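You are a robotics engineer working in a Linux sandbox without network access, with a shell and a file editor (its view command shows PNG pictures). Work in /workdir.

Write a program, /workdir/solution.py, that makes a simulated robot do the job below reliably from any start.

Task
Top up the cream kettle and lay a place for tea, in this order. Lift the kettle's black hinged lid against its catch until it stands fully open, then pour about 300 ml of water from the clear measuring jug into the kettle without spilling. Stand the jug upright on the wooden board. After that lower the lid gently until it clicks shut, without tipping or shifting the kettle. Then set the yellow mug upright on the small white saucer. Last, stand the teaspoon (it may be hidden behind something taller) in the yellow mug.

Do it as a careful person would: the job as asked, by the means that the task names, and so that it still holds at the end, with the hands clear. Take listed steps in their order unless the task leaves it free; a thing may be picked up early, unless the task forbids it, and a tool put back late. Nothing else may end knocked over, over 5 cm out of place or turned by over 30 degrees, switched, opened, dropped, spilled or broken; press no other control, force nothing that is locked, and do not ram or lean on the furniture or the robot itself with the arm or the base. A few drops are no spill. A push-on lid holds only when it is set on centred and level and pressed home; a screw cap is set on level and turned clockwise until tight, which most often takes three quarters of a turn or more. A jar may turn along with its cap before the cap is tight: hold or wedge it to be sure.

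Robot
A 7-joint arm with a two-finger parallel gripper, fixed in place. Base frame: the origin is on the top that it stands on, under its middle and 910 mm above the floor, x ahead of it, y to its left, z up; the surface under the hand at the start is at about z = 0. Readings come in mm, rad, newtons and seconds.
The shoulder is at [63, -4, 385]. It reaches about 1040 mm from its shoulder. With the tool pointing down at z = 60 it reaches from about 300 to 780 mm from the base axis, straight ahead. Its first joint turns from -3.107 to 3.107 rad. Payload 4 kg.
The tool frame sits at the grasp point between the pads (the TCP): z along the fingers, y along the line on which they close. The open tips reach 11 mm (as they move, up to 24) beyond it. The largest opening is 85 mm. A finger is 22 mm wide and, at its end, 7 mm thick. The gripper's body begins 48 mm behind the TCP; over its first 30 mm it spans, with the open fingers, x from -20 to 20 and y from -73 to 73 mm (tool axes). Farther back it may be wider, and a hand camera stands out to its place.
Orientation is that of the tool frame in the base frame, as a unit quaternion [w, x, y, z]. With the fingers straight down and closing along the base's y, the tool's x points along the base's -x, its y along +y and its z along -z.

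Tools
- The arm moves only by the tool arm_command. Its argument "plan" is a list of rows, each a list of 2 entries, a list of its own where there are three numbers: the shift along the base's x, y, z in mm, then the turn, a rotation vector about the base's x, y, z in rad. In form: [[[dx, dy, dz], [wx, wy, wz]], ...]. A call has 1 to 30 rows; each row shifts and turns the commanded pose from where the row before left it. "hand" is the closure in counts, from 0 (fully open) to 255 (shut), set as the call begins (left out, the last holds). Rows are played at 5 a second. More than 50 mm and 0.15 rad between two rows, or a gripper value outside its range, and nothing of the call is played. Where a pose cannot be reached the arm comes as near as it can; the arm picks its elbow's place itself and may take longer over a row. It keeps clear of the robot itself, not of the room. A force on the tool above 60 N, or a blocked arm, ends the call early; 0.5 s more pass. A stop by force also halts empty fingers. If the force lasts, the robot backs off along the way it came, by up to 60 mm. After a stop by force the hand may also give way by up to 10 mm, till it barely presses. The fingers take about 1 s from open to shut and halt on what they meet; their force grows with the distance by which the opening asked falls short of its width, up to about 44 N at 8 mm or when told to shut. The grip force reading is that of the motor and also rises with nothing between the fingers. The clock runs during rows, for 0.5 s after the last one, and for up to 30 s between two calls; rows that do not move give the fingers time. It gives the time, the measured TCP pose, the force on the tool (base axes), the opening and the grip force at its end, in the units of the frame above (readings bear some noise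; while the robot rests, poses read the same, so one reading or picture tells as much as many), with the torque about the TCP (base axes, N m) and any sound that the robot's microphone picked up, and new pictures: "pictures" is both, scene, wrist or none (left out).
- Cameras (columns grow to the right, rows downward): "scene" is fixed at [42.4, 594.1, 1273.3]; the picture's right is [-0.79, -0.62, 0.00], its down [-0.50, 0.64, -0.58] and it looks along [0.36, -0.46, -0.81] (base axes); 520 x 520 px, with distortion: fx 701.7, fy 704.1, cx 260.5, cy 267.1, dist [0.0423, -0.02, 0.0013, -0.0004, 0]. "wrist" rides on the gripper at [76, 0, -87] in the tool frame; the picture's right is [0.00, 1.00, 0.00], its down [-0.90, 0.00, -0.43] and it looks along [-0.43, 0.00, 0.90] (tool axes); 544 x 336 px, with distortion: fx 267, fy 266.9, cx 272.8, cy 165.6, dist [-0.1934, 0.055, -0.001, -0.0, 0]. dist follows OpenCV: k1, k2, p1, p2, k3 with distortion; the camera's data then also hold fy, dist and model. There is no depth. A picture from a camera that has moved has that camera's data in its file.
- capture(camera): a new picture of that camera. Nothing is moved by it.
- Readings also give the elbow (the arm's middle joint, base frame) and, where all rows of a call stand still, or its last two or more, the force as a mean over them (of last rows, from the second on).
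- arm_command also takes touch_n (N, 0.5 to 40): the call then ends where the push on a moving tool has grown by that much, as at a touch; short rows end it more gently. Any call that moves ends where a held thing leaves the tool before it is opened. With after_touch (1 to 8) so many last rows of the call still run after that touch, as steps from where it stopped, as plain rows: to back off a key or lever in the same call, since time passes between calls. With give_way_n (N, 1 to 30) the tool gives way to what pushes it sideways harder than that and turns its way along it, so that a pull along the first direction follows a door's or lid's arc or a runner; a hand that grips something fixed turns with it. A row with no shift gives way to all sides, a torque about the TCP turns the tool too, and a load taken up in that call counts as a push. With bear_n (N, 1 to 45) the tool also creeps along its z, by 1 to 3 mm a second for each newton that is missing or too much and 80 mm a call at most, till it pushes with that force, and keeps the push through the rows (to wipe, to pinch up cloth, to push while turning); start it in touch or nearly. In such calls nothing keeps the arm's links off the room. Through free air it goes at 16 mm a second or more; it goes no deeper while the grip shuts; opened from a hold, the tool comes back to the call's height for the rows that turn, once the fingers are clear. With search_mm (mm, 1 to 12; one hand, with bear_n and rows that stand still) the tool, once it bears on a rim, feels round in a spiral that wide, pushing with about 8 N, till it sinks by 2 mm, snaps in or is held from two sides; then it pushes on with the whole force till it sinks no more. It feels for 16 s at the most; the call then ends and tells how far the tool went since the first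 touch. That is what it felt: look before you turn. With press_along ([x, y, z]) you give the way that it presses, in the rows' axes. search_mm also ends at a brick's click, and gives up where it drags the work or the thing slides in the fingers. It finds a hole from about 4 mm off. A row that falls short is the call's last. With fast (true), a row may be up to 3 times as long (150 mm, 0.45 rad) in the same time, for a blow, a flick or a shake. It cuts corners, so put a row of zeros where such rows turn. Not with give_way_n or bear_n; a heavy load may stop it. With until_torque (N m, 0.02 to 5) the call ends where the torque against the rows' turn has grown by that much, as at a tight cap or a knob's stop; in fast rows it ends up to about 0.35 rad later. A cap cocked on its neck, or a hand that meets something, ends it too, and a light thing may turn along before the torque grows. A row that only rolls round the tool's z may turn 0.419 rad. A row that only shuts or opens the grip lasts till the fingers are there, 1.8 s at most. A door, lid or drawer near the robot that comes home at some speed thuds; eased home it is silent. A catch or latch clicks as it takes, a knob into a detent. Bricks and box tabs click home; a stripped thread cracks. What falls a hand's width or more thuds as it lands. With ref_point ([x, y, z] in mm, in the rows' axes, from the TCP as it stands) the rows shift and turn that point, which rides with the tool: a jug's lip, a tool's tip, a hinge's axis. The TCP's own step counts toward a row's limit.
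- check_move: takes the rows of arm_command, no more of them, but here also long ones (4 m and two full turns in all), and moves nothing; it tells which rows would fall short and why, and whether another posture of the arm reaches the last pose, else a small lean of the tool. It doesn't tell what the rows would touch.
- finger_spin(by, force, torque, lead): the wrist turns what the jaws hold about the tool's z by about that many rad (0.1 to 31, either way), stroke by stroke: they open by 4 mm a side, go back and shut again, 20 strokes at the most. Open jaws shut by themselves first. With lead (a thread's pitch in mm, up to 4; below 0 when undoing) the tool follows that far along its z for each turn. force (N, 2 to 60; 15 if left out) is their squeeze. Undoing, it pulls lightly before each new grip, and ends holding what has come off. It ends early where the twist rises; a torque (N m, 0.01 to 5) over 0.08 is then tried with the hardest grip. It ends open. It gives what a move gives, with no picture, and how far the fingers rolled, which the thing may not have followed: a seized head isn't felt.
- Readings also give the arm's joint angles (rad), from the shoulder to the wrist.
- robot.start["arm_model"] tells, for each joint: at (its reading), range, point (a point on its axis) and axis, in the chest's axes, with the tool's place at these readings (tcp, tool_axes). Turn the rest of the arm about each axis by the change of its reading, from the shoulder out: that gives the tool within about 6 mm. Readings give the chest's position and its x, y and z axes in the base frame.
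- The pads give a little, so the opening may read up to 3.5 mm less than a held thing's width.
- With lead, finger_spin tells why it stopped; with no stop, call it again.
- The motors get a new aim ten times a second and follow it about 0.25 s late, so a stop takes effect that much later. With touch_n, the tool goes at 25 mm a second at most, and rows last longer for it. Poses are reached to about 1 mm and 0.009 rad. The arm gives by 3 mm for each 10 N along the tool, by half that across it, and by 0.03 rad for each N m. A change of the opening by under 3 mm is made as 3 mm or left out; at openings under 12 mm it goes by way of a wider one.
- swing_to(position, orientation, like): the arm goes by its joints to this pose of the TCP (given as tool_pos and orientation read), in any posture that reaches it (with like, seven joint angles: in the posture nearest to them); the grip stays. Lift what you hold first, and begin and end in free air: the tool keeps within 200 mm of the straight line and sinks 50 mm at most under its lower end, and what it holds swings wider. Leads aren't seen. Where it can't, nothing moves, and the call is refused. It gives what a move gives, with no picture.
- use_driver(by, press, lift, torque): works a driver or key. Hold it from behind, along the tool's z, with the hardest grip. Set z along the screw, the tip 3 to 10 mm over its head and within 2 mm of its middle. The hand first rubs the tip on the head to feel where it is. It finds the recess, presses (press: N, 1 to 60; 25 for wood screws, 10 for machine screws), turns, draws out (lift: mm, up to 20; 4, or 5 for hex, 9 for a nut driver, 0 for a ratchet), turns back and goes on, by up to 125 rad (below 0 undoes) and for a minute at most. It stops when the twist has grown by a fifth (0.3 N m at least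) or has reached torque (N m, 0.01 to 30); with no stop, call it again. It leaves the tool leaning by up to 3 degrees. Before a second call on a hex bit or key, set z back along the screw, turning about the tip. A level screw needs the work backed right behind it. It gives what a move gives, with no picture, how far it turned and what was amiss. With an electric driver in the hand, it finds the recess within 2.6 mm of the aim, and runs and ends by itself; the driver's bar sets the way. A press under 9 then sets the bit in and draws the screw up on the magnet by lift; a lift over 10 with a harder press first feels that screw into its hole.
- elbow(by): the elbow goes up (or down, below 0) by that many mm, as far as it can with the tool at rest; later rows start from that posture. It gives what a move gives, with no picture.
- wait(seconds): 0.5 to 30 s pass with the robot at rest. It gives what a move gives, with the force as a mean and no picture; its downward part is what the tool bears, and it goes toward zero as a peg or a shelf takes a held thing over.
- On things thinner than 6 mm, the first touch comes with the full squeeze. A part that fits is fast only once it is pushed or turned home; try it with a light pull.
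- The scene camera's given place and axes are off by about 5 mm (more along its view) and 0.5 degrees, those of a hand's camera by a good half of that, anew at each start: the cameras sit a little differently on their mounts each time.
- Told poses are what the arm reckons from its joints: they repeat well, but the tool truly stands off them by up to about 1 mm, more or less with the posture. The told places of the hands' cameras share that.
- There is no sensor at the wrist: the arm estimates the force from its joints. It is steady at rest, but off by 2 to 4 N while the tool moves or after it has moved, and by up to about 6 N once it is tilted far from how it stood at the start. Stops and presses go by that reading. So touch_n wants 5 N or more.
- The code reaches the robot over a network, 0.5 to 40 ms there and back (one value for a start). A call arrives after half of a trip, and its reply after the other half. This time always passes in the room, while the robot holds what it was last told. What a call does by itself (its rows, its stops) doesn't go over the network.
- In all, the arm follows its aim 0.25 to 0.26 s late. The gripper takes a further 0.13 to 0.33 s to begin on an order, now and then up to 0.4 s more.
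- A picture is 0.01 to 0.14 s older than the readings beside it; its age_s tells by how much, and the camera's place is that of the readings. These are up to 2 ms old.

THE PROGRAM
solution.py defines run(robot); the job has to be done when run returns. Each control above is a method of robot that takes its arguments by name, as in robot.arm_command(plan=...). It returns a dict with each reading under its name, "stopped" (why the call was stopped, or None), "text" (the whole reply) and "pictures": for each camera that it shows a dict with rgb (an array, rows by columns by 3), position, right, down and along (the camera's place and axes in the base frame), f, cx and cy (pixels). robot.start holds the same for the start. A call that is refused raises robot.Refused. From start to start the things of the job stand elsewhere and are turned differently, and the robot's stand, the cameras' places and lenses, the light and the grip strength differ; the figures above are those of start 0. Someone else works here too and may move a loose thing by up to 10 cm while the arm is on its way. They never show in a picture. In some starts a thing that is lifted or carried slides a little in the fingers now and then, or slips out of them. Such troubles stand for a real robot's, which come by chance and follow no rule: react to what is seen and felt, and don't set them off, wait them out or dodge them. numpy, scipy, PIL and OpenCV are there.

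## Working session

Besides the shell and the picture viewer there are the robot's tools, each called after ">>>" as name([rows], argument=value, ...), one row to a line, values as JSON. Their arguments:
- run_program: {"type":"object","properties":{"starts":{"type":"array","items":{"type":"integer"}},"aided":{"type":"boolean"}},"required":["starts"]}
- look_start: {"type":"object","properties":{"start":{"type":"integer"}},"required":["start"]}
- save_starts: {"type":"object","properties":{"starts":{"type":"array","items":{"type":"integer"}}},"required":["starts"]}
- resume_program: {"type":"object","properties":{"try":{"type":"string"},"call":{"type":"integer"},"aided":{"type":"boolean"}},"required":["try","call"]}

Start 0 reads:
time_s: 0.0
tool_pos: [433.0, -65.9, 452.1]
orientation: [0.0, -0.001, 1.0, -0.001]
ft_force: [0.0, 0.0, 0.0]
wrist_torque: [0.0, 0.0, 0.0]
width: 85.1
grasp_force: 0.0
joint angles: [0.623, 0.213, 1.007, 1.56, -0.18, 1.466, -2.749]
elbow: [142.1, 48.1, 794.9]
chest position: [0.2, 0.1, 384.9]
chest axes: [[1.0, 0.0, 0.0], [0.0, 1.0, 0.0], [0.0, 0.0, 1.0]]
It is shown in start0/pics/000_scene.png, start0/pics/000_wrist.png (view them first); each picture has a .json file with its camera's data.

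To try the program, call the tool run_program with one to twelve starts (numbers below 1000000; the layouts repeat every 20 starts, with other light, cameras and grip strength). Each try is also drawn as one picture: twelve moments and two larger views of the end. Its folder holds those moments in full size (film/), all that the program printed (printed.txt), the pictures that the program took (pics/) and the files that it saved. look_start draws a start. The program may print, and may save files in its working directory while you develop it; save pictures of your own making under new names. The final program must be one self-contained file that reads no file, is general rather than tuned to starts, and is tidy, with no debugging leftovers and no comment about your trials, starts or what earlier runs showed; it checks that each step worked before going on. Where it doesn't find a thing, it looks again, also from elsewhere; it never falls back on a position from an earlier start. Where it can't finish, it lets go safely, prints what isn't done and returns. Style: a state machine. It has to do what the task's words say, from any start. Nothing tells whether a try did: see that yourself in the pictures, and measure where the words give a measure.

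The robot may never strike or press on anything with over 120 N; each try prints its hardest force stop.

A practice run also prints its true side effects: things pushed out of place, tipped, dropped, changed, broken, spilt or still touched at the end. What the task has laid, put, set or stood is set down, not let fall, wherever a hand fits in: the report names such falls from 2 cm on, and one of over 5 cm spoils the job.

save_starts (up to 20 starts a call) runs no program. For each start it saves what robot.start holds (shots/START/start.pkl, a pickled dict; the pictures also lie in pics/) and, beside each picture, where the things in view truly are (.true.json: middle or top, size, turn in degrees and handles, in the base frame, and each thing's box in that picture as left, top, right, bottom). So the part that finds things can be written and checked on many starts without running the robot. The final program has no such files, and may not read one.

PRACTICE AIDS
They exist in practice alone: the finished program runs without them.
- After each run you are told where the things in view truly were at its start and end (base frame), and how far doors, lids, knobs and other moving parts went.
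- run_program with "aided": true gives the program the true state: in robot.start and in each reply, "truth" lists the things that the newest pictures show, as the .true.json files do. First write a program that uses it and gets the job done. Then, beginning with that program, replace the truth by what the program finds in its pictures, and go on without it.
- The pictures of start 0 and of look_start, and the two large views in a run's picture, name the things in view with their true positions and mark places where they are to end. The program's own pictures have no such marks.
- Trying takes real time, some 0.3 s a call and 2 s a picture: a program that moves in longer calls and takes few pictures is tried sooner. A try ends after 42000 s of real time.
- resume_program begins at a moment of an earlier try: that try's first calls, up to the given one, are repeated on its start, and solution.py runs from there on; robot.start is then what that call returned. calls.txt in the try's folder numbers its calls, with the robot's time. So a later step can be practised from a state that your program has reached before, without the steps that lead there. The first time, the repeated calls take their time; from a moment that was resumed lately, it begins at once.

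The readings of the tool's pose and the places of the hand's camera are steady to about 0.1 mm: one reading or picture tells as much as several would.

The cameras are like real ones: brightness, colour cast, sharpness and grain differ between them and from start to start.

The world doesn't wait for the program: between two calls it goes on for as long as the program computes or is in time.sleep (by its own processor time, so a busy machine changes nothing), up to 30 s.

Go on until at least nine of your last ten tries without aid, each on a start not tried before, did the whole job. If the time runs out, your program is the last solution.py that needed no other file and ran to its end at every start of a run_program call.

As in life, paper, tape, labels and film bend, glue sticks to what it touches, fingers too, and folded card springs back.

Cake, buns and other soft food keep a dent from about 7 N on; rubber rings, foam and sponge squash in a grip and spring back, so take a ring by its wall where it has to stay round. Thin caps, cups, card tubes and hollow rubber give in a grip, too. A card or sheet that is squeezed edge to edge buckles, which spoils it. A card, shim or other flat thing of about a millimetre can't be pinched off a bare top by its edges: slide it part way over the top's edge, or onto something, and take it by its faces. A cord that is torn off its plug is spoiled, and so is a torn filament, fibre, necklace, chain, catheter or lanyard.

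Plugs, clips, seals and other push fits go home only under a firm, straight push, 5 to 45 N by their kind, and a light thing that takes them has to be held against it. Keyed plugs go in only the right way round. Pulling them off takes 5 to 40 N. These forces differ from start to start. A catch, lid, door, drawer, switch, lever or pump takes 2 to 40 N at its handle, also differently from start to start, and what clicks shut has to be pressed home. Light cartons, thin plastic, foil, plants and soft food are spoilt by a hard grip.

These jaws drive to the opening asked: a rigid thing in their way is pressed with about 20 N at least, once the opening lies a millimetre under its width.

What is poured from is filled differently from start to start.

```bash
cd /workdir; ls -laR . | head -50; cat start0/pics/*.json; nproc; free -g; python3 -V; pip list 2>/dev/null
```

```text
.:
total 16
drwxr-xr-x  4 agent agent 4096 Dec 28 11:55 .
drwxr-xr-x 22 root  root  4096 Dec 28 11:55 ..
drwxr-xr-x  2 agent agent 4096 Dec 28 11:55 pics
drwxr-xr-x  3 agent agent 4096 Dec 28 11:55 start0

./pics:
total 8
drwxr-xr-x 2 agent agent 4096 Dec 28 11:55 .
drwxr-xr-x 4 agent agent 4096 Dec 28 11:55 ..

./start0:
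total 12
drwxr-xr-x 3 agent agent 4096 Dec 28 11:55 .
drwxr-xr-x 4 agent agent 4096 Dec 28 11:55 ..
drwxr-xr-x 2 agent agent 4096 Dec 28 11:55 pics

./start0/pics:
total 652
drwxr-xr-x 2 agent agent   4096 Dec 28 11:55 .
drwxr-xr-x 3 agent agent   4096 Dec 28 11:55 ..
-rw-r--r-- 1 agent agent    273 Jan  1  1970 000_scene.json
-rw-r--r-- 1 agent agent 395208 Jan  1  1970 000_scene.png
-rw-r--r-- 1 agent agent    268 Jan  1  1970 000_wrist.json
-rw-r--r-- 1 agent agent 251920 Jan  1  1970 000_wrist.png
{"position": [42.4, 594.1, 1273.3], "right": [-0.7874, -0.6164, 0.0], "down": [-0.5009, 0.6399, -0.5828], "along": [0.3593, -0.4589, -0.8126], "f": 701.7, "cx": 260.5, "cy": 267.1, "fy": 704.1, "dist": [0.0423, -0.02, 0.0013, -0.0004, 0], "model": "radial", "age_s": 0.063}{"position": [357.1, -66.0, 538.1], "right": [-0.0007, 1.0, -0.003], "down": [0.9023, 0.0018, 0.4311], "along": [0.4312, -0.0024, -0.9023], "f": 267.0, "cx": 272.8, "cy": 165.6, "fy": 266.9, "dist": [-0.1934, 0.055, -0.001, -0.0, 0], "model": "radial", "age_s": 0.026}2
               total        used        free      shared  buff/cache   available
Mem:               3           0           3           0           0           3
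Swap:              0           0           0
Python 3.13.15
```

View /workdir/start0/pics/000_scene.png

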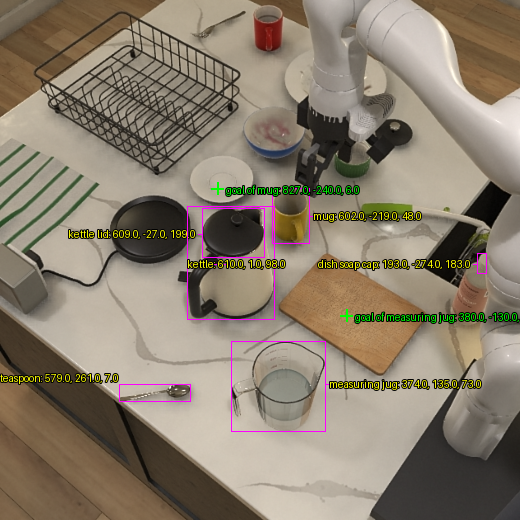

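View /workdir/start0/pics/000_wrist.png

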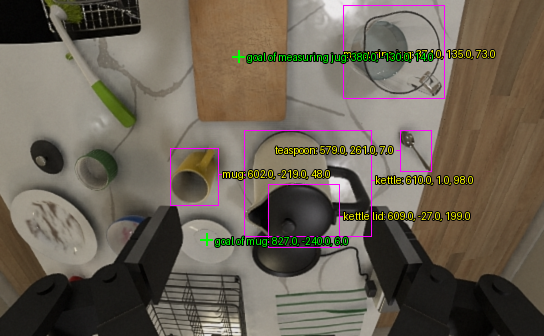

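>>> save_starts(starts=[0,1,2,3,4,5,6,7,8,9,10,11,12,13,14,15,16,17,18,19])

```text
shots/0: start.pkl, pics/000_scene.true.json, pics/000_wrist.true.json
shots/1: start.pkl, pics/000_scene.true.json, pics/000_wrist.true.json
shots/2: start.pkl, pics/000_scene.true.json, pics/000_wrist.true.json
shots/3: start.pkl, pics/000_scene.true.json, pics/000_wrist.true.json
shots/4: start.pkl, pics/000_scene.true.json, pics/000_wrist.true.json
shots/5: start.pkl, pics/000_scene.true.json, pics/000_wrist.true.json
shots/6: start.pkl, pics/000_scene.true.json, pics/000_wrist.true.json
shots/7: start.pkl, pics/000_scene.true.json, pics/000_wrist.true.json
shots/8: start.pkl, pics/000_scene.true.json, pics/000_wrist.true.json
shots/9: start.pkl, pics/000_scene.true.json, pics/000_wrist.true.json
shots/10: start.pkl, pics/000_scene.true.json, pics/000_wrist.true.json
shots/11: start.pkl, pics/000_scene.true.json, pics/000_wrist.true.json
shots/12: start.pkl, pics/000_scene.true.json, pics/000_wrist.true.json
shots/13: start.pkl, pics/000_scene.true.json, pics/000_wrist.true.json
shots/14: start.pkl, pics/000_scene.true.json, pics/000_wrist.true.json
shots/15: start.pkl, pics/000_scene.true.json, pics/000_wrist.true.json
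shots/16: start.pkl, pics/000_scene.true.json, pics/000_wrist.true.json
shots/17: start.pkl, pics/000_scene.true.json, pics/000_wrist.true.json
shots/18: start.pkl, pics/000_scene.true.json, pics/000_wrist.true.json
shots/19: start.pkl, pics/000_scene.true.json, pics/000_wrist.true.json
```

```bash
cd /workdir; ls -R shots/0; cat shots/0/pics/000_scene.true.json; echo; cat shots/0/pics/000_wrist.true.json; echo; python3 -c "
import pickle
d=pickle.load(open('shots/0/start.pkl','rb'))
for k,v in d.items():
    if k=='pictures':
        for c,p in v.items():
            print(c,{a:(b if a!='rgb' else b.shape) for a,b in p.items()})
    else: print(k,v)
"; python3 -c "
import cv2,scipy,numpy,PIL;print(cv2.__version__,scipy.__version__,numpy.__version__,PIL.__version__)"; python3 -c "import matplotlib" ; python3 -c "import torch"; python3 -c "import sklearn"; which gcc g++ cc
```

```text
shots/0:
pics
start.pkl

shots/0/pics:
000_scene.json
000_scene.png
000_scene.true.json
000_wrist.json
000_wrist.png
000_wrist.true.json
{"time_s": 0.0, "things": [{"name": "kettle lid", "centre": [609.0, -27.0, 199.0], "handles": [[610.0, -43.0, 222.0]], "moves": "turns", "axis": [-1.0, 0.0, 0.0], "pivot": [610.0, 32.0, 199.0], "now": -0.0, "shut_open": [0.0, 82.0], "box": [202, 208, 264, 257]}, {"name": "measuring jug", "centre": [374.0, 135.0, 73.0], "size": [173.0, 120.0, 145.0], "yaw": 56.0, "tilt": 0, "foot_top_z": [0.0, 145.0], "handles": [[420.0, 201.0, 80.0]], "box": [231, 341, 325, 431]}, {"name": "kettle", "centre": [610.0, 1.0, 98.0], "size": [219.0, 156.0, 196.0], "yaw": 90.0, "tilt": 0, "foot_top_z": [0.0, 196.0], "handles": [[610.0, 95.0, 113.0]], "box": [187, 206, 274, 319]}, {"name": "board", "top": [380.0, -130.0, 14.0], "size": [239.0, 162.0], "yaw": 0.0}, {"name": "mug",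 "centre": [602.0, -219.0, 48.0], "size": [116.0, 78.0, 95.0], "yaw": 145.0, "tilt": 0, "foot_top_z": [0.0, 95.0], "handles": [[559.0, -188.0, 56.0]], "box": [272, 188, 309, 243]}, {"name": "saucer", "top": [827.0, -240.0, 6.0], "size": [70.0, 70.0], "yaw": -84.0}, {"name": "teaspoon", "centre": [579.0, 261.0, 7.0], "size": [140.0, 29.0, 14.0], "yaw": -135.0, "tilt": 0, "foot_top_z": [0.0, 14.0], "handles": [[593.0, 275.0, 7.0]], "box": [119, 384, 190, 401]}, {"name": "dish soap cap", "centre": [193.0, -274.0, 183.0], "size": [32.0, 32.0, 21.0], "yaw": -110.0, "tilt": 0, "foot_top_z": [172.0, 193.0], "box": [477, 253, 486, 273]}]}
{"time_s": 0.0, "things": [{"name": "kettle lid", "centre": [609.0, -27.0, 199.0], "handles": [[610.0, -43.0, 222.0]], "moves": "turns", "axis": [-1.0, 0.0, 0.0], "pivot": [610.0, 32.0, 199.0], "now": -0.0, "shut_open": [0.0, 82.0], "box": [268, 184, 339, 247]}, {"name": "measuring jug", "centre": [374.0, 135.0, 73.0], "size": [173.0, 120.0, 145.0], "yaw": 56.0, "tilt": 0, "foot_top_z": [0.0, 145.0], "handles": [[420.0, 201.0, 80.0]], "box": [343, 5, 444, 98]}, {"name": "kettle", "centre": [610.0, 1.0, 98.0], "size": [219.0, 156.0, 196.0], "yaw": 90.0, "tilt": 0, "foot_top_z": [0.0, 196.0], "handles": [[610.0, 95.0, 113.0]], "box": [244, 130, 371, 236]}, {"name": "board", "top": [380.0, -130.0, 14.0], "size": [239.0, 162.0], "yaw": 0.0}, {"name": "mug", "centre": [602.0, -219.0, 48.0], "size": [116.0, 78.0, 95.0], "yaw": 145.0, "tilt": 0, "foot_top_z": [0.0, 95.0], "handles": [[559.0, -188.0, 56.0]], "box": [170, 148, 218, 205]}, {"name": "saucer", "top": [827.0, -240.0, 6.0], "size": [70.0, 70.0], "yaw": -84.0}, {"name": "teaspoon", "centre": [579.0, 261.0, 7.0], "size": [140.0, 29.0, 14.0], "yaw": -135.0, "tilt": 0, "foot_top_z": [0.0, 14.0],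 "handles": [[593.0, 275.0, 7.0]], "box": [400, 130, 431, 171]}, {"name": "dish soap cap", "centre": [193.0, -274.0, 183.0], "size": [32.0, 32.0, 21.0], "yaw": -110.0, "tilt": 0, "foot_top_z": [172.0, 193.0]}]}
stopped None
text time_s: 0.0
tool_pos: [433.0, -65.9, 452.1]
orientation: [0.0, -0.001, 1.0, -0.001]
ft_force: [0.0, 0.0, 0.0]
wrist_torque: [0.0, 0.0, 0.0]
width: 85.1
grasp_force: 0.0
joint angles: [0.623, 0.213, 1.007, 1.56, -0.18, 1.466, -2.749]
elbow: [142.1, 48.1, 794.9]
chest position: [0.2, 0.1, 384.9]
chest axes: [[1.0, 0.0, 0.0], [0.0, 1.0, 0.0], [0.0, 0.0, 1.0]]
time_s 0.0
tool_pos [433.0, -65.9, 452.1]
orientation [0.0, -0.001, 1.0, -0.001]
ft_force [0.0, 0.0, 0.0]
wrist_torque [0.0, 0.0, 0.0]
width 85.1
grasp_force 0.0
joint angles [0.623, 0.213, 1.007, 1.56, -0.18, 1.466, -2.749]
elbow [142.1, 48.1, 794.9]
chest position [0.2, 0.1, 384.9]
chest axes [[1.0, 0.0, 0.0], [0.0, 1.0, 0.0], [0.0, 0.0, 1.0]]
scene {'position': array([  42.4,  594.1, 1273.3]), 'right': array([-0.7874, -0.6164,  0.    ]), 'down': array([-0.5009,  0.6399, -0.5828]), 'along': array([ 0.3593, -0.4589, -0.8126]), 'f': 701.7, 'cx': 260.5, 'cy': 267.1, 'fy': 704.1, 'dist': array([ 0.0423, -0.02  ,  0.0013, -0.0004,  0.    ]), 'model': 'radial', 'age_s': 0.063, 'rgb': (520, 520, 3)}
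wrist {'position': array([357.1, -66. , 538.1]), 'right': array([-7.e-04,  1.e+00, -3.e-03]), 'down': array([0.9023, 0.0018, 0.4311]), 'along': array([ 0.4312, -0.0024, -0.9023]), 'f': 267.0, 'cx': 272.8, 'cy': 165.6, 'fy': 266.9, 'dist': array([-0.1934,  0.055 , -0.001 , -0.    ,  0.    ]), 'model': 'radial', 'age_s': 0.026, 'rgb': (336, 544, 3)}
arm_model {'at': [0.62343, 0.21345, 1.0074, 1.56032, -0.17942, 1.46677, -2.74837], 'range': [[-3.05433, 3.05433], [-2.19911, 2.19911], [-3.05433, 3.05433], [0.03491, 2.53073], [-3.05433, 3.05433], [-2.04204, 2.04204], [-3.05433, 3.05433]], 'point': [[60.0, 0.0, -128.3], [63.1, -4.4, 0.0], [103.0, 16.5, 205.6], [141.5, 48.3, 410.1], [335.4, -25.1, 387.5], [432.8, -65.2, 376.6], [432.9, -65.4, 209.2]], 'axis': [[0.0, 0.0, 1.0], [-0.5839, 0.8119, 0.0], [-0.172, -0.1237, -0.9773], [0.359, 0.916, -0.1791], [-0.9191, 0.3803, 0.1029], [0.3822, 0.9241, -0.0015], [-0.0003, 0.0018, 1.0]], 'slides': [False, False, False, False, False, False, False], 'tcp': [432.9, -65.6, 67.1], 'tool_axes': [[-1.0, -0.0011, -0.0003], [-0.0011, 1.0, -0.0018], [0.0003, -0.0018, -1.0]]}
4.12.0 1.16.1 2.3.5 12.3.0Traceback (most recent call last):
  File "<string>", line 1, in <module>
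    import matplotlib
ModuleNotFoundError: No module named 'matplotlib'
Traceback (most recent call last):
  File "<string>", line 1, in <module>
    import torch
ModuleNotFoundError: No module named 'torch'
Traceback (most recent call last):
  File "<string>", line 1, in <module>
    import sklearn
ModuleNotFoundError: No module named 'sklearn'
which: no gcc in (/usr/local/sbin:/usr/local/bin:/usr/sbin:/usr/bin:/sbin:/bin)
which: no g++ in (/usr/local/sbin:/usr/local/bin:/usr/sbin:/usr/bin:/sbin:/bin)
which: no cc in (/usr/local/sbin:/usr/local/bin:/usr/sbin:/usr/bin:/sbin:/bin)
```

```bash
cd /workdir; mkdir -p dev view; cat > dev/summ.py <<'E'
import json,pickle,sys
import numpy as np
for s in range(20):
    T={}
    for c in ('scene','wrist'):
        for t in json.load(open(f'shots/{s}/pics/000_{c}.true.json'))['things']:
            T.setdefault(t['name'],t)
    d=pickle.load(open(f'shots/{s}/start.pkl','rb'))
    print('---',s,d['tool_pos'],d['chest position'],d['pictures']['scene']['position'],d['pictures']['scene']['f'],d['pictures']['wrist']['f'])
    for n,t in T.items():
        print('  ',n,{k:v for k,v in t.items() if k not in('name','box','tilt','moves','now')})
E
python3 dev/summ.py
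cat > dev/mont.py <<'E'
import cv2,numpy as np
for g in range(5):
    ims=[cv2.resize(cv2.imread(f'shots/{s}/pics/000_scene.png'),None,fx=1.5,fy=1.5,interpolation=cv2.INTER_CUBIC) for s in range(4*g,4*g+4)]
    cv2.imwrite(f'view/sc{g}.png',np.vstack([np.hstack(ims[:2]),np.hstack(ims[2:])]))
E
python3 dev/mont.py
```

```text
--- 0 [433.0, -65.9, 452.1] [0.2, 0.1, 384.9] [  42.4  594.1 1273.3] 701.7 267.0
   kettle lid {'centre': [609.0, -27.0, 199.0], 'handles': [[610.0, -43.0, 222.0]], 'axis': [-1.0, 0.0, 0.0], 'pivot': [610.0, 32.0, 199.0], 'shut_open': [0.0, 82.0]}
   measuring jug {'centre': [374.0, 135.0, 73.0], 'size': [173.0, 120.0, 145.0], 'yaw': 56.0, 'foot_top_z': [0.0, 145.0], 'handles': [[420.0, 201.0, 80.0]]}
   kettle {'centre': [610.0, 1.0, 98.0], 'size': [219.0, 156.0, 196.0], 'yaw': 90.0, 'foot_top_z': [0.0, 196.0], 'handles': [[610.0, 95.0, 113.0]]}
   board {'top': [380.0, -130.0, 14.0], 'size': [239.0, 162.0], 'yaw': 0.0}
   mug {'centre': [602.0, -219.0, 48.0], 'size': [116.0, 78.0, 95.0], 'yaw': 145.0, 'foot_top_z': [0.0, 95.0], 'handles': [[559.0, -188.0, 56.0]]}
   saucer {'top': [827.0, -240.0, 6.0], 'size': [70.0, 70.0], 'yaw': -84.0}
   teaspoon {'centre': [579.0, 261.0, 7.0], 'size': [140.0, 29.0, 14.0], 'yaw': -135.0, 'foot_top_z': [0.0, 14.0], 'handles': [[593.0, 275.0, 7.0]]}
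   dish soap cap {'centre': [193.0, -274.0, 183.0], 'size': [32.0, 32.0, 21.0], 'yaw': -110.0, 'foot_top_z': [172.0, 193.0]}
--- 1 [376.4, 13.4, 501.6] [-0.1, 0.0, 384.9] [ 316.1 -596.9  848.6] 514.6 267.0
   kettle lid {'centre': [687.0, 100.0, 199.0], 'handles': [[683.0, 115.0, 222.0]], 'axis': [0.97, 0.26, 0.0], 'pivot': [702.0, 44.0, 199.0], 'shut_open': [0.0, 82.0]}
   measuring jug {'centre': [368.0, 208.0, 73.0], 'size': [173.0, 120.0, 145.0], 'yaw': 126.0, 'foot_top_z': [0.0, 145.0], 'handles': [[322.0, 273.0, 80.0]]}
   kettle {'centre': [694.0, 73.0, 98.0], 'size': [219.0, 156.0, 196.0], 'yaw': -75.0, 'foot_top_z': [0.0, 196.0], 'handles': [[718.0, -18.0, 113.0]]}
   board {'top': [430.0, -80.0, 14.0], 'size': [239.0, 162.0], 'yaw': 0.0}
   mug {'centre': [707.0, -194.0, 48.0], 'size': [116.0, 78.0, 95.0], 'yaw': 83.0, 'foot_top_z': [0.0, 95.0], 'handles': [[714.0, -141.0, 56.0]]}
   saucer {'top': [850.0, -180.0, 6.0], 'size': [70.0, 70.0], 'yaw': 0.0}
   teaspoon {'centre': [669.0, 308.0, 7.0], 'size': [140.0, 29.0, 14.0], 'yaw': -142.0, 'foot_top_z': [0.0, 14.0], 'handles': [[684.0, 320.0, 7.0]]}
   dish soap cap {'centre': [243.0, -224.0, 183.0], 'size': [32.0, 32.0, 21.0], 'yaw': -110.0, 'foot_top_z': [172.0, 193.0]}
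--- 2 [401.5, -223.9, 500.9] [0.2, 0.0, 384.7] [1243.7  798.7  922.9] 678.8 267.0
   kettle lid {'centre': [714.0, 88.0, 199.0], 'handles': [[715.0, 104.0, 222.0]], 'axis': [1.0, -0.04, 0.0], 'pivot': [711.0, 30.0, 199.0], 'shut_open': [0.0, 82.0]}
   measuring jug {'centre': [446.0, 183.0, 73.0], 'size': [173.0, 120.0, 145.0], 'yaw': 179.0, 'foot_top_z': [0.0, 145.0], 'handles': [[366.0, 184.0, 80.0]]}
   kettle {'centre': [713.0, 60.0, 98.0], 'size': [219.0, 156.0, 196.0], 'yaw': -92.0, 'foot_top_z': [0.0, 196.0], 'handles': [[709.0, -34.0, 113.0]]}
   board {'top': [476.0, -55.0, 14.0], 'size': [239.0, 162.0], 'yaw': 85.0}
   mug {'centre': [724.0, -282.0, 48.0], 'size': [116.0, 78.0, 95.0], 'yaw': -130.0, 'foot_top_z': [0.0, 95.0], 'handles': [[690.0, -323.0, 56.0]]}
   saucer {'top': [900.0, -180.0, 6.0], 'size': [70.0, 70.0], 'yaw': 0.0}
   teaspoon {'centre': [661.0, 239.0, 7.0], 'size': [140.0, 29.0, 14.0], 'yaw': -17.0, 'foot_top_z': [0.0, 14.0], 'handles': [[642.0, 245.0, 7.0]]}
   mug yellow {'top': [735.0, -268.0, 7.0], 'size': [51.0, 51.0], 'yaw': -130.0}
   dish soap cap {'centre': [293.0, -224.0, 183.0], 'size': [32.0, 32.0, 21.0], 'yaw': -110.0, 'foot_top_z': [172.0, 193.0]}
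   tap spout {'centre': [52.0, -312.0, 310.0], 'handles': [[52.0, -421.0, 250.0]], 'axis': [0.0, 0.0, 1.0], 'pivot': [52.0, -215.0, 0.0], 'shut_open': [0.0, -55.0]}
   dish soap bottle {'centre': [293.0, -224.0, 95.0], 'size': [61.0, 61.0, 190.0], 'yaw': -110.0, 'foot_top_z': [0.0, 190.0]}
--- 3 [415.6, -98.2, 535.5] [0.0, -0.1, 384.6] [ 875.7 -502.2  983. ] 538.1 267.0
   kettle lid {'centre': [630.0, -30.0, 199.0], 'handles': [[629.0, -14.0, 222.0]], 'axis': [1.0, 0.02, 0.0], 'pivot': [631.0, -88.0, 199.0], 'shut_open': [0.0, 82.0]}
   measuring jug {'centre': [444.0, 75.0, 73.0], 'size': [173.0, 120.0, 145.0], 'yaw': -97.0, 'foot_top_z': [0.0, 145.0], 'handles': [[434.0, -4.0, 80.0]]}
   kettle {'centre': [630.0, -58.0, 98.0], 'size': [219.0, 156.0, 196.0], 'yaw': -89.0, 'foot_top_z': [0.0, 196.0], 'handles': [[632.0, -152.0, 113.0]]}
   board {'top': [380.0, -130.0, 14.0], 'size': [239.0, 162.0], 'yaw': 0.0}
   mug {'centre': [639.0, -371.0, 48.0], 'size': [116.0, 78.0, 95.0], 'yaw': -169.0, 'foot_top_z': [0.0, 95.0], 'handles': [[587.0, -382.0, 56.0]]}
   saucer {'top': [800.0, -230.0, 6.0], 'size': [70.0, 70.0], 'yaw': 0.0}
   teaspoon {'centre': [583.0, 218.0, 7.0], 'size': [140.0, 29.0, 14.0], 'yaw': 12.0, 'foot_top_z': [0.0, 14.0], 'handles': [[564.0, 214.0, 7.0]]}
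   mug yellow {'top': [657.0, -368.0, 7.0], 'size': [51.0, 51.0], 'yaw': -169.0}
--- 4 [444.3, -312.9, 431.1] [0.1, -0.1, 384.8] [1142.6   84.3  983.6] 575.3 267.0
   kettle lid {'centre': [659.0, -27.0, 199.0], 'handles': [[660.0, -43.0, 222.0]], 'axis': [-1.0, 0.0, 0.0], 'pivot': [660.0, 32.0, 199.0], 'shut_open': [0.0, 82.0]}
   measuring jug {'centre': [445.0, 197.0, 73.0], 'size': [173.0, 120.0, 145.0], 'yaw': 167.0, 'foot_top_z': [0.0, 145.0], 'handles': [[367.0, 216.0, 80.0]]}
   kettle {'centre': [660.0, 1.0, 98.0], 'size': [219.0, 156.0, 196.0], 'yaw': 90.0, 'foot_top_z': [0.0, 196.0], 'handles': [[660.0, 95.0, 113.0]]}
   board {'top': [453.0, -122.0, 14.0], 'size': [239.0, 162.0], 'yaw': 103.0}
   mug {'centre': [679.0, -228.0, 48.0], 'size': [116.0, 78.0, 95.0], 'yaw': 77.0, 'foot_top_z': [0.0, 95.0], 'handles': [[691.0, -175.0, 56.0]]}
   saucer {'top': [850.0, -230.0, 6.0], 'size': [70.0, 70.0], 'yaw': 0.0}
   teaspoon {'centre': [676.0, 237.0, 7.0], 'size': [140.0, 29.0, 14.0], 'yaw': 40.0, 'foot_top_z': [0.0, 14.0], 'handles': [[661.0, 224.0, 7.0]]}
   dish soap cap {'centre': [243.0, -274.0, 183.0], 'size': [32.0, 32.0, 21.0], 'yaw': -110.0, 'foot_top_z': [172.0, 193.0]}
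   dish soap bottle {'centre': [243.0, -274.0, 95.0], 'size': [61.0, 61.0, 190.0], 'yaw': -110.0, 'foot_top_z': [0.0, 190.0]}
--- 5 [396.4, 232.7, 432.2] [-0.1, -0.1, 384.8] [ 353.8 -424.2 1021.2] 588.7 267.0
   kettle lid {'centre': [709.0, 23.0, 199.0], 'handles': [[710.0, 7.0, 222.0]], 'axis': [-1.0, 0.0, 0.0], 'pivot': [710.0, 82.0, 199.0], 'shut_open': [0.0, 82.0]}
   measuring jug {'centre': [380.0, 128.0, 73.0], 'size': [173.0, 120.0, 145.0], 'yaw': -28.0, 'foot_top_z': [0.0, 145.0], 'handles': [[451.0, 90.0, 80.0]]}
   kettle {'centre': [710.0, 51.0, 98.0], 'size': [219.0, 156.0, 196.0], 'yaw': 90.0, 'foot_top_z': [0.0, 196.0], 'handles': [[710.0, 145.0, 113.0]]}
   board {'top': [480.0, -80.0, 14.0], 'size': [239.0, 162.0], 'yaw': 0.0}
   mug {'centre': [723.0, -203.0, 48.0], 'size': [116.0, 78.0, 95.0], 'yaw': -119.0, 'foot_top_z': [0.0, 95.0], 'handles': [[697.0, -249.0, 56.0]]}
   saucer {'top': [900.0, -180.0, 6.0], 'size': [70.0, 70.0], 'yaw': 0.0}
   teaspoon {'centre': [671.0, 316.0, 7.0], 'size': [140.0, 29.0, 14.0], 'yaw': -45.0, 'foot_top_z': [0.0, 14.0], 'handles': [[657.0, 330.0, 7.0]]}
   mug yellow {'top': [732.0, -187.0, 7.0], 'size': [51.0, 51.0], 'yaw': -119.0}
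--- 6 [395.2, -373.0, 431.3] [0.2, 0.0, 384.9] [992.9 526.  879. ] 462.6 267.0
   kettle lid {'centre': [690.0, 81.0, 199.0], 'handles': [[694.0, 65.0, 222.0]], 'axis': [-0.98, -0.21, 0.0], 'pivot': [678.0, 138.0, 199.0], 'shut_open': [0.0, 82.0]}
   measuring jug {'centre': [368.0, 196.0, 73.0], 'size': [173.0, 120.0, 145.0], 'yaw': -135.0, 'foot_top_z': [0.0, 145.0], 'handles': [[311.0, 139.0, 80.0]]}
   kettle {'centre': [684.0, 109.0, 98.0], 'size': [219.0, 156.0, 196.0], 'yaw': 102.0, 'foot_top_z': [0.0, 196.0], 'handles': [[664.0, 200.0, 113.0]]}
   board {'top': [363.0, -65.0, 14.0], 'size': [239.0, 162.0], 'yaw': 7.0}
   mug {'centre': [690.0, -166.0, 48.0], 'size': [116.0, 78.0, 95.0], 'yaw': 76.0, 'foot_top_z': [0.0, 95.0], 'handles': [[703.0, -113.0, 56.0]]}
   saucer {'top': [850.0, -180.0, 6.0], 'size': [70.0, 70.0], 'yaw': 0.0}
   teaspoon {'centre': [656.0, 299.0, 7.0], 'size': [140.0, 29.0, 14.0], 'yaw': -25.0, 'foot_top_z': [0.0, 14.0], 'handles': [[638.0, 307.0, 7.0]]}
   dish soap cap {'centre': [243.0, -224.0, 183.0], 'size': [32.0, 32.0, 21.0], 'yaw': -110.0, 'foot_top_z': [172.0, 193.0]}
   dish soap bottle {'centre': [243.0, -224.0, 95.0], 'size': [61.0, 61.0, 190.0], 'yaw': -110.0, 'foot_top_z': [0.0, 190.0]}
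   tap spout {'centre': [2.0, -312.0, 310.0], 'handles': [[2.0, -421.0, 250.0]], 'axis': [0.0, 0.0, 1.0], 'pivot': [2.0, -215.0, 0.0], 'shut_open': [0.0, -55.0]}
   lettuce scrap {'centre': [405.0, -437.0, 3.0], 'size': [30.0, 25.0, 5.0], 'yaw': -24.0, 'foot_top_z': [0.0, 5.0]}
   dish brush {'centre': [418.0, -397.0, -22.0], 'size': [331.0, 68.0, 105.0], 'yaw': 32.0, 'foot_top_z': [-78.0, 35.0]}
--- 7 [447.3, -106.8, 453.0] [0.0, 0.1, 384.9] [238.3 585.3 910.5] 584.4 267.0
   kettle lid {'centre': [609.0, 23.0, 199.0], 'handles': [[610.0, 7.0, 222.0]], 'axis': [-1.0, 0.0, 0.0], 'pivot': [610.0, 82.0, 199.0], 'shut_open': [0.0, 82.0]}
   measuring jug {'centre': [335.0, 167.0, 73.0], 'size': [173.0, 120.0, 145.0], 'yaw': 58.0, 'foot_top_z': [0.0, 145.0], 'handles': [[378.0, 235.0, 80.0]]}
   kettle {'centre': [610.0, 51.0, 98.0], 'size': [219.0, 156.0, 196.0], 'yaw': 90.0, 'foot_top_z': [0.0, 196.0], 'handles': [[610.0, 145.0, 113.0]]}
   board {'top': [380.0, -80.0, 14.0], 'size': [239.0, 162.0], 'yaw': 0.0}
   mug {'centre': [630.0, -245.0, 48.0], 'size': [116.0, 78.0, 95.0], 'yaw': 96.0, 'foot_top_z': [0.0, 95.0], 'handles': [[624.0, -192.0, 56.0]]}
   saucer {'top': [800.0, -180.0, 6.0], 'size': [70.0, 70.0], 'yaw': 0.0}
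   teaspoon {'centre': [696.0, 253.0, 7.0], 'size': [140.0, 29.0, 14.0], 'yaw': 124.0, 'foot_top_z': [0.0, 14.0], 'handles': [[707.0, 237.0, 7.0]]}
   dish soap cap {'centre': [193.0, -224.0, 183.0], 'size': [32.0, 32.0, 21.0], 'yaw': -110.0, 'foot_top_z': [172.0, 193.0]}
--- 8 [262.1, -269.7, 484.5] [0.1, -0.1, 384.7] [ 483.8 -681.1  899.4] 496.0 267.0
   kettle lid {'centre': [724.0, 42.0, 199.0], 'handles': [[725.0, 58.0, 222.0]], 'axis': [1.0, -0.08, 0.0], 'pivot': [719.0, -16.0, 199.0], 'shut_open': [0.0, 82.0]}
   measuring jug {'centre': [440.0, 190.0, 73.0], 'size': [173.0, 120.0, 145.0], 'yaw': 106.0, 'foot_top_z': [0.0, 145.0], 'handles': [[418.0, 267.0, 80.0]]}
   kettle {'centre': [722.0, 14.0, 98.0], 'size': [219.0, 156.0, 196.0], 'yaw': -94.0, 'foot_top_z': [0.0, 196.0], 'handles': [[714.0, -80.0, 113.0]]}
   board {'top': [506.0, -62.0, 14.0], 'size': [239.0, 162.0], 'yaw': 97.0}
   mug {'centre': [724.0, -273.0, 48.0], 'size': [116.0, 78.0, 95.0], 'yaw': -144.0, 'foot_top_z': [0.0, 95.0], 'handles': [[681.0, -305.0, 56.0]]}
   saucer {'top': [900.0, -168.0, 6.0], 'size': [70.0, 70.0], 'yaw': -93.0}
   teaspoon {'centre': [669.0, 260.0, 7.0], 'size': [140.0, 29.0, 14.0], 'yaw': 10.0, 'foot_top_z': [0.0, 14.0], 'handles': [[650.0, 257.0, 7.0]]}
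   tap spout {'centre': [52.0, -312.0, 310.0], 'handles': [[52.0, -421.0, 250.0]], 'axis': [0.0, 0.0, 1.0], 'pivot': [52.0, -215.0, 0.0], 'shut_open': [0.0, -55.0]}
   dish soap cap {'centre': [293.0, -224.0, 183.0], 'size': [32.0, 32.0, 21.0], 'yaw': -110.0, 'foot_top_z': [172.0, 193.0]}
   tap lever {'centre': [109.0, -215.0, 154.0], 'handles': [[109.0, -215.0, 174.0]], 'axis': [0.0, 1.0, 0.0], 'pivot': [109.0, -215.0, 102.0], 'shut_open': [0.0, 40.0]}
   dish soap bottle {'centre': [293.0, -224.0, 95.0], 'size': [61.0, 61.0, 190.0], 'yaw': -110.0, 'foot_top_z': [0.0, 190.0]}
   tap temperature dial {'centre': [109.0, -215.0, 94.0], 'handles': [[112.0, -215.0, 94.0]], 'axis': [1.0, 0.0, 0.0], 'pivot': [52.0, -215.0, 94.0], 'shut_open': [0.0, 60.0]}
--- 9 [357.7, -117.0, 511.1] [-0.0, -0.0, 384.8] [798.  639.1 932. ] 462.6 267.0
   kettle lid {'centre': [659.0, 23.0, 199.0], 'handles': [[660.0, 7.0, 222.0]], 'axis': [-1.0, 0.0, 0.0], 'pivot': [660.0, 82.0, 199.0], 'shut_open': [0.0, 82.0]}
   measuring jug {'centre': [404.0, 154.0, 73.0], 'size': [173.0, 120.0, 145.0], 'yaw': -151.0, 'foot_top_z': [0.0, 145.0], 'handles': [[334.0, 115.0, 80.0]]}
   kettle {'centre': [660.0, 51.0, 98.0], 'size': [219.0, 156.0, 196.0], 'yaw': 90.0, 'foot_top_z': [0.0, 196.0], 'handles': [[660.0, 145.0, 113.0]]}
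   board {'top': [420.0, -64.0, 14.0], 'size': [239.0, 162.0], 'yaw': 179.0}
   mug {'centre': [672.0, -148.0, 48.0], 'size': [116.0, 78.0, 95.0], 'yaw': 123.0, 'foot_top_z': [0.0, 95.0], 'handles': [[643.0, -103.0, 56.0]]}
   saucer {'top': [842.0, -187.0, 6.0], 'size': [70.0, 70.0], 'yaw': 98.0}
   teaspoon {'centre': [753.0, 296.0, 7.0], 'size': [140.0, 29.0, 14.0], 'yaw': 141.0, 'foot_top_z': [0.0, 14.0], 'handles': [[768.0, 284.0, 7.0]]}
   dish soap cap {'centre': [243.0, -224.0, 183.0], 'size': [32.0, 32.0, 21.0], 'yaw': -110.0, 'foot_top_z': [172.0, 193.0]}
--- 10 [459.0, 32.8, 438.8] [-0.0, 0.0, 384.9] [1063.   -77.3  963.5] 521.2 267.0
   kettle lid {'centre': [627.0, -67.0, 199.0], 'handles': [[628.0, -83.0, 222.0]], 'axis': [-1.0, 0.01, 0.0], 'pivot': [629.0, -9.0, 199.0], 'shut_open': [0.0, 82.0]}
   measuring jug {'centre': [399.0, 170.0, 73.0], 'size': [173.0, 120.0, 145.0], 'yaw': 40.0, 'foot_top_z': [0.0, 145.0], 'handles': [[461.0, 222.0, 80.0]]}
   kettle {'centre': [628.0, -39.0, 98.0], 'size': [219.0, 156.0, 196.0], 'yaw': 90.0, 'foot_top_z': [0.0, 196.0], 'handles': [[629.0, 55.0, 113.0]]}
   board {'top': [380.0, -80.0, 14.0], 'size': [239.0, 162.0], 'yaw': 0.0}
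   mug {'centre': [631.0, -230.0, 48.0], 'size': [116.0, 78.0, 95.0], 'yaw': -145.0, 'foot_top_z': [0.0, 95.0], 'handles': [[588.0, -261.0, 56.0]]}
   saucer {'top': [805.0, -163.0, 6.0], 'size': [70.0, 70.0], 'yaw': 88.0}
   teaspoon {'centre': [659.0, 193.0, 7.0], 'size': [140.0, 29.0, 14.0], 'yaw': -19.0, 'foot_top_z': [0.0, 14.0], 'handles': [[641.0, 199.0, 7.0]]}
   dish soap cap {'centre': [193.0, -224.0, 183.0], 'size': [32.0, 32.0, 21.0], 'yaw': -110.0, 'foot_top_z': [172.0, 193.0]}
--- 11 [439.6, 61.5, 484.0] [-0.1, -0.0, 384.8] [637.8 947.7 846.3] 534.1 267.0
   kettle lid {'centre': [473.0, 365.0, 199.0], 'handles': [[460.0, 375.0, 222.0]], 'axis': [0.6, 0.8, 0.0], 'pivot': [520.0, 330.0, 199.0], 'shut_open': [0.0, 82.0]}
   measuring jug {'centre': [244.0, 417.0, 73.0], 'size': [173.0, 120.0, 145.0], 'yaw': -108.0, 'foot_top_z': [0.0, 145.0], 'handles': [[219.0, 340.0, 80.0]]}
   kettle {'centre': [495.0, 348.0, 98.0], 'size': [219.0, 156.0, 196.0], 'yaw': -37.0, 'foot_top_z': [0.0, 196.0], 'handles': [[570.0, 292.0, 113.0]]}
   board {'top': [411.0, 117.0, 14.0], 'size': [239.0, 162.0], 'yaw': 134.0}
   mug {'centre': [763.0, 123.0, 48.0], 'size': [116.0, 78.0, 95.0], 'yaw': 166.0, 'foot_top_z': [0.0, 95.0], 'handles': [[711.0, 136.0, 56.0]]}
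   saucer {'top': [799.0, 332.0, 6.0], 'size': [70.0, 70.0], 'yaw': 45.0}
   teaspoon {'centre': [404.0, 554.0, 7.0], 'size': [140.0, 29.0, 14.0], 'yaw': -141.0, 'foot_top_z': [0.0, 14.0], 'handles': [[419.0, 566.0, 7.0]]}
   dish soap cap {'centre': [401.0, -128.0, 183.0], 'size': [32.0, 32.0, 21.0], 'yaw': -65.0, 'foot_top_z': [172.0, 193.0]}
   dish soap bottle {'centre': [401.0, -128.0, 95.0], 'size': [61.0, 61.0, 190.0], 'yaw': -65.0, 'foot_top_z': [0.0, 190.0]}
--- 12 [457.6, -6.5, 470.1] [-0.2, 0.1, 384.9] [ 254.8  498.1 1001.7] 615.5 267.0
   kettle lid {'centre': [664.0, 28.0, 199.0], 'handles': [[663.0, 44.0, 222.0]], 'axis': [1.0, 0.02, 0.0], 'pivot': [665.0, -30.0, 199.0], 'shut_open': [0.0, 82.0]}
   measuring jug {'centre': [417.0, 141.0, 73.0], 'size': [173.0, 120.0, 145.0], 'yaw': -14.0, 'foot_top_z': [0.0, 145.0], 'handles': [[495.0, 121.0, 80.0]]}
   kettle {'centre': [664.0, 0.0, 98.0], 'size': [219.0, 156.0, 196.0], 'yaw': -89.0, 'foot_top_z': [0.0, 196.0], 'handles': [[666.0, -94.0, 113.0]]}
   board {'top': [430.0, -80.0, 14.0], 'size': [239.0, 162.0], 'yaw': 0.0}
   mug {'centre': [676.0, -242.0, 48.0], 'size': [116.0, 78.0, 95.0], 'yaw': 170.0, 'foot_top_z': [0.0, 95.0], 'handles': [[624.0, -232.0, 56.0]]}
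   saucer {'top': [850.0, -180.0, 6.0], 'size': [70.0, 70.0], 'yaw': 0.0}
   teaspoon {'centre': [752.0, 319.0, 7.0], 'size': [140.0, 29.0, 14.0], 'yaw': -150.0, 'foot_top_z': [0.0, 14.0], 'handles': [[769.0, 329.0, 7.0]]}
--- 13 [517.5, 166.0, 453.8] [-0.1, 0.1, 384.7] [1042.7  602.8  811. ] 541.5 267.0
   kettle lid {'centre': [668.0, -43.0, 199.0], 'handles': [[671.0, -59.0, 222.0]], 'axis': [-0.99, -0.12, 0.0], 'pivot': [662.0, 15.0, 199.0], 'shut_open': [0.0, 82.0]}
   measuring jug {'centre': [522.0, 258.0, 73.0], 'size': [173.0, 120.0, 145.0], 'yaw': -72.0, 'foot_top_z': [0.0, 145.0], 'handles': [[546.0, 182.0, 80.0]]}
   kettle {'centre': [665.0, -15.0, 98.0], 'size': [219.0, 156.0, 196.0], 'yaw': 97.0, 'foot_top_z': [0.0, 196.0], 'handles': [[654.0, 78.0, 113.0]]}
   board {'top': [310.0, -61.0, 14.0], 'size': [239.0, 162.0], 'yaw': -179.0}
   mug {'centre': [681.0, -236.0, 48.0], 'size': [116.0, 78.0, 95.0], 'yaw': 179.0, 'foot_top_z': [0.0, 95.0], 'handles': [[628.0, -234.0, 56.0]]}
   saucer {'top': [850.0, -180.0, 6.0], 'size': [70.0, 70.0], 'yaw': 0.0}
   teaspoon {'centre': [665.0, 231.0, 7.0], 'size': [140.0, 29.0, 14.0], 'yaw': 113.0, 'foot_top_z': [0.0, 14.0], 'handles': [[673.0, 213.0, 7.0]]}
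   mug yellow {'top': [699.0, -236.0, 7.0], 'size': [51.0, 51.0], 'yaw': 179.0}
--- 14 [511.0, 184.8, 430.9] [-0.1, 0.2, 384.8] [ 781.3 -559.8  939.2] 545.7 267.0
   kettle lid {'centre': [694.0, 60.0, 199.0], 'handles': [[690.0, 76.0, 222.0]], 'axis': [0.97, 0.23, 0.0], 'pivot': [707.0, 3.0, 199.0], 'shut_open': [0.0, 82.0]}
   measuring jug {'centre': [415.0, 228.0, 73.0], 'size': [173.0, 120.0, 145.0], 'yaw': 4.0, 'foot_top_z': [0.0, 145.0], 'handles': [[495.0, 233.0, 80.0]]}
   kettle {'centre': [700.0, 32.0, 98.0], 'size': [219.0, 156.0, 196.0], 'yaw': -77.0, 'foot_top_z': [0.0, 196.0], 'handles': [[722.0, -59.0, 113.0]]}
   board {'top': [374.0, -53.0, 14.0], 'size': [239.0, 162.0], 'yaw': 177.0}
   mug {'centre': [674.0, -264.0, 48.0], 'size': [116.0, 78.0, 95.0], 'yaw': 96.0, 'foot_top_z': [0.0, 95.0], 'handles': [[669.0, -211.0, 56.0]]}
   saucer {'top': [850.0, -180.0, 6.0], 'size': [70.0, 70.0], 'yaw': 0.0}
   teaspoon {'centre': [650.0, 323.0, 7.0], 'size': [140.0, 29.0, 14.0], 'yaw': -164.0, 'foot_top_z': [0.0, 14.0], 'handles': [[669.0, 328.0, 7.0]]}
   mug yellow {'top': [676.0, -282.0, 7.0], 'size': [51.0, 51.0], 'yaw': 96.0}
--- 15 [441.9, 127.7, 488.6] [0.2, -0.0, 384.6] [ 172.6 -538.   904.3] 532.0 267.0
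   kettle lid {'centre': [622.0, 73.0, 199.0], 'handles': [[621.0, 89.0, 222.0]], 'axis': [1.0, 0.0, 0.0], 'pivot': [621.0, 14.0, 199.0], 'shut_open': [0.0, 82.0]}
   measuring jug {'centre': [274.0, 117.0, 73.0], 'size': [173.0, 120.0, 145.0], 'yaw': -153.0, 'foot_top_z': [0.0, 145.0], 'handles': [[202.0, 81.0, 80.0]]}
   kettle {'centre': [621.0, 45.0, 98.0], 'size': [219.0, 156.0, 196.0], 'yaw': -90.0, 'foot_top_z': [0.0, 196.0], 'handles': [[621.0, -49.0, 113.0]]}
   board {'top': [380.0, -80.0, 14.0], 'size': [239.0, 162.0], 'yaw': 0.0}
   mug {'centre': [627.0, -205.0, 48.0], 'size': [116.0, 78.0, 95.0], 'yaw': -38.0, 'foot_top_z': [0.0, 95.0], 'handles': [[669.0, -238.0, 56.0]]}
   saucer {'top': [800.0, -180.0, 6.0], 'size': [70.0, 70.0], 'yaw': 0.0}
   teaspoon {'centre': [579.0, 291.0, 7.0], 'size': [140.0, 29.0, 14.0], 'yaw': 99.0, 'foot_top_z': [0.0, 14.0], 'handles': [[582.0, 272.0, 7.0]]}
--- 16 [389.6, 243.7, 470.5] [-0.1, -0.2, 384.8] [1036.9  642.6  848.7] 509.5 267.0
   kettle lid {'centre': [684.0, 48.0, 199.0], 'handles': [[686.0, 32.0, 222.0]], 'axis': [-1.0, -0.08, 0.0], 'pivot': [680.0, 106.0, 199.0], 'shut_open': [0.0, 82.0]}
   measuring jug {'centre': [480.0, 217.0, 73.0], 'size': [173.0, 120.0, 145.0], 'yaw': -49.0, 'foot_top_z': [0.0, 145.0], 'handles': [[532.0, 156.0, 80.0]]}
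   kettle {'centre': [682.0, 76.0, 98.0], 'size': [219.0, 156.0, 196.0], 'yaw': 95.0, 'foot_top_z': [0.0, 196.0], 'handles': [[675.0, 170.0, 113.0]]}
   board {'top': [430.0, -16.0, 14.0], 'size': [239.0, 162.0], 'yaw': 172.0}
   mug {'centre': [744.0, -173.0, 48.0], 'size': [116.0, 78.0, 95.0], 'yaw': 76.0, 'foot_top_z': [0.0, 95.0], 'handles': [[758.0, -121.0, 56.0]]}
   saucer {'top': [900.0, -180.0, 6.0], 'size': [70.0, 70.0], 'yaw': 0.0}
   teaspoon {'centre': [728.0, 323.0, 7.0], 'size': [140.0, 29.0, 14.0], 'yaw': 30.0, 'foot_top_z': [0.0, 14.0], 'handles': [[711.0, 313.0, 7.0]]}
   mug yellow {'top': [740.0, -190.0, 7.0], 'size': [51.0, 51.0], 'yaw': 76.0}
--- 17 [449.2, -99.8, 463.1] [0.1, -0.0, 384.8] [-85.  819.3 859.9] 701.7 267.0
   kettle lid {'centre': [715.0, 46.0, 199.0], 'handles': [[712.0, 62.0, 222.0]], 'axis': [0.99, 0.15, 0.0], 'pivot': [723.0, -12.0, 199.0], 'shut_open': [0.0, 82.0]}
   measuring jug {'centre': [483.0, 149.0, 73.0], 'size': [173.0, 120.0, 145.0], 'yaw': -64.0, 'foot_top_z': [0.0, 145.0], 'handles': [[519.0, 77.0, 80.0]]}
   kettle {'centre': [719.0, 18.0, 98.0], 'size': [219.0, 156.0, 196.0], 'yaw': -81.0, 'foot_top_z': [0.0, 196.0], 'handles': [[733.0, -75.0, 113.0]]}
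   board {'top': [480.0, -130.0, 14.0], 'size': [239.0, 162.0], 'yaw': 0.0}
   mug {'centre': [700.0, -225.0, 48.0], 'size': [116.0, 78.0, 95.0], 'yaw': -169.0, 'foot_top_z': [0.0, 95.0], 'handles': [[648.0, -236.0, 56.0]]}
   saucer {'top': [900.0, -230.0, 6.0], 'size': [70.0, 70.0], 'yaw': 0.0}
   teaspoon {'centre': [708.0, 219.0, 7.0], 'size': [140.0, 29.0, 14.0], 'yaw': 133.0, 'foot_top_z': [0.0, 14.0], 'handles': [[721.0, 205.0, 7.0]]}
   mug yellow {'top': [718.0, -222.0, 7.0], 'size': [51.0, 51.0], 'yaw': -169.0}
   dish soap cap {'centre': [293.0, -274.0, 183.0], 'size': [32.0, 32.0, 21.0], 'yaw': -110.0, 'foot_top_z': [172.0, 193.0]}
   dish soap bottle {'centre': [293.0, -274.0, 95.0], 'size': [61.0, 61.0, 190.0], 'yaw': -110.0, 'foot_top_z': [0.0, 190.0]}
--- 18 [331.9, 176.9, 504.7] [-0.0, 0.0, 385.0] [1222.1 -195.   869.9] 454.2 267.0
   kettle lid {'centre': [684.0, 29.0, 199.0], 'handles': [[686.0, 13.0, 222.0]], 'axis': [-1.0, -0.1, 0.0], 'pivot': [679.0, 87.0, 199.0], 'shut_open': [0.0, 82.0]}
   measuring jug {'centre': [468.0, 251.0, 73.0], 'size': [173.0, 120.0, 145.0], 'yaw': -105.0, 'foot_top_z': [0.0, 145.0], 'handles': [[447.0, 173.0, 80.0]]}
   kettle {'centre': [682.0, 57.0, 98.0], 'size': [219.0, 156.0, 196.0], 'yaw': 96.0, 'foot_top_z': [0.0, 196.0], 'handles': [[673.0, 150.0, 113.0]]}
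   board {'top': [397.0, -70.0, 14.0], 'size': [239.0, 162.0], 'yaw': -174.0}
   mug {'centre': [637.0, -139.0, 48.0], 'size': [116.0, 78.0, 95.0], 'yaw': 154.0, 'foot_top_z': [0.0, 95.0], 'handles': [[589.0, -116.0, 56.0]]}
   saucer {'top': [859.0, -166.0, 6.0], 'size': [70.0, 70.0], 'yaw': -93.0}
   teaspoon {'centre': [663.0, 290.0, 7.0], 'size': [140.0, 29.0, 14.0], 'yaw': -33.0, 'foot_top_z': [0.0, 14.0], 'handles': [[647.0, 300.0, 7.0]]}
--- 19 [438.6, 140.0, 482.9] [0.3, 0.0, 384.8] [ 979.9 -433.7  991.7] 505.1 267.0
   kettle lid {'centre': [594.0, -20.0, 199.0], 'handles': [[594.0, -4.0, 222.0]], 'axis': [1.0, -0.03, 0.0], 'pivot': [592.0, -78.0, 199.0], 'shut_open': [0.0, 82.0]}
   measuring jug {'centre': [380.0, 176.0, 73.0], 'size': [173.0, 120.0, 145.0], 'yaw': 21.0, 'foot_top_z': [0.0, 145.0], 'handles': [[454.0, 206.0, 80.0]]}
   kettle {'centre': [593.0, -48.0, 98.0], 'size': [219.0, 156.0, 196.0], 'yaw': -92.0, 'foot_top_z': [0.0, 196.0], 'handles': [[590.0, -142.0, 113.0]]}
   board {'top': [395.0, -79.0, 14.0], 'size': [239.0, 162.0], 'yaw': -90.0}
   mug {'centre': [657.0, -278.0, 48.0], 'size': [116.0, 78.0, 95.0], 'yaw': -117.0, 'foot_top_z': [0.0, 95.0], 'handles': [[632.0, -325.0, 56.0]]}
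   saucer {'top': [900.0, -188.0, 6.0], 'size': [70.0, 70.0], 'yaw': 179.0}
   teaspoon {'centre': [664.0, 235.0, 7.0], 'size': [140.0, 29.0, 14.0], 'yaw': 13.0, 'foot_top_z': [0.0, 14.0], 'handles': [[645.0, 230.0, 7.0]]}
   mug yellow {'top': [665.0, -262.0, 7.0], 'size': [51.0, 51.0], 'yaw': -117.0}
```

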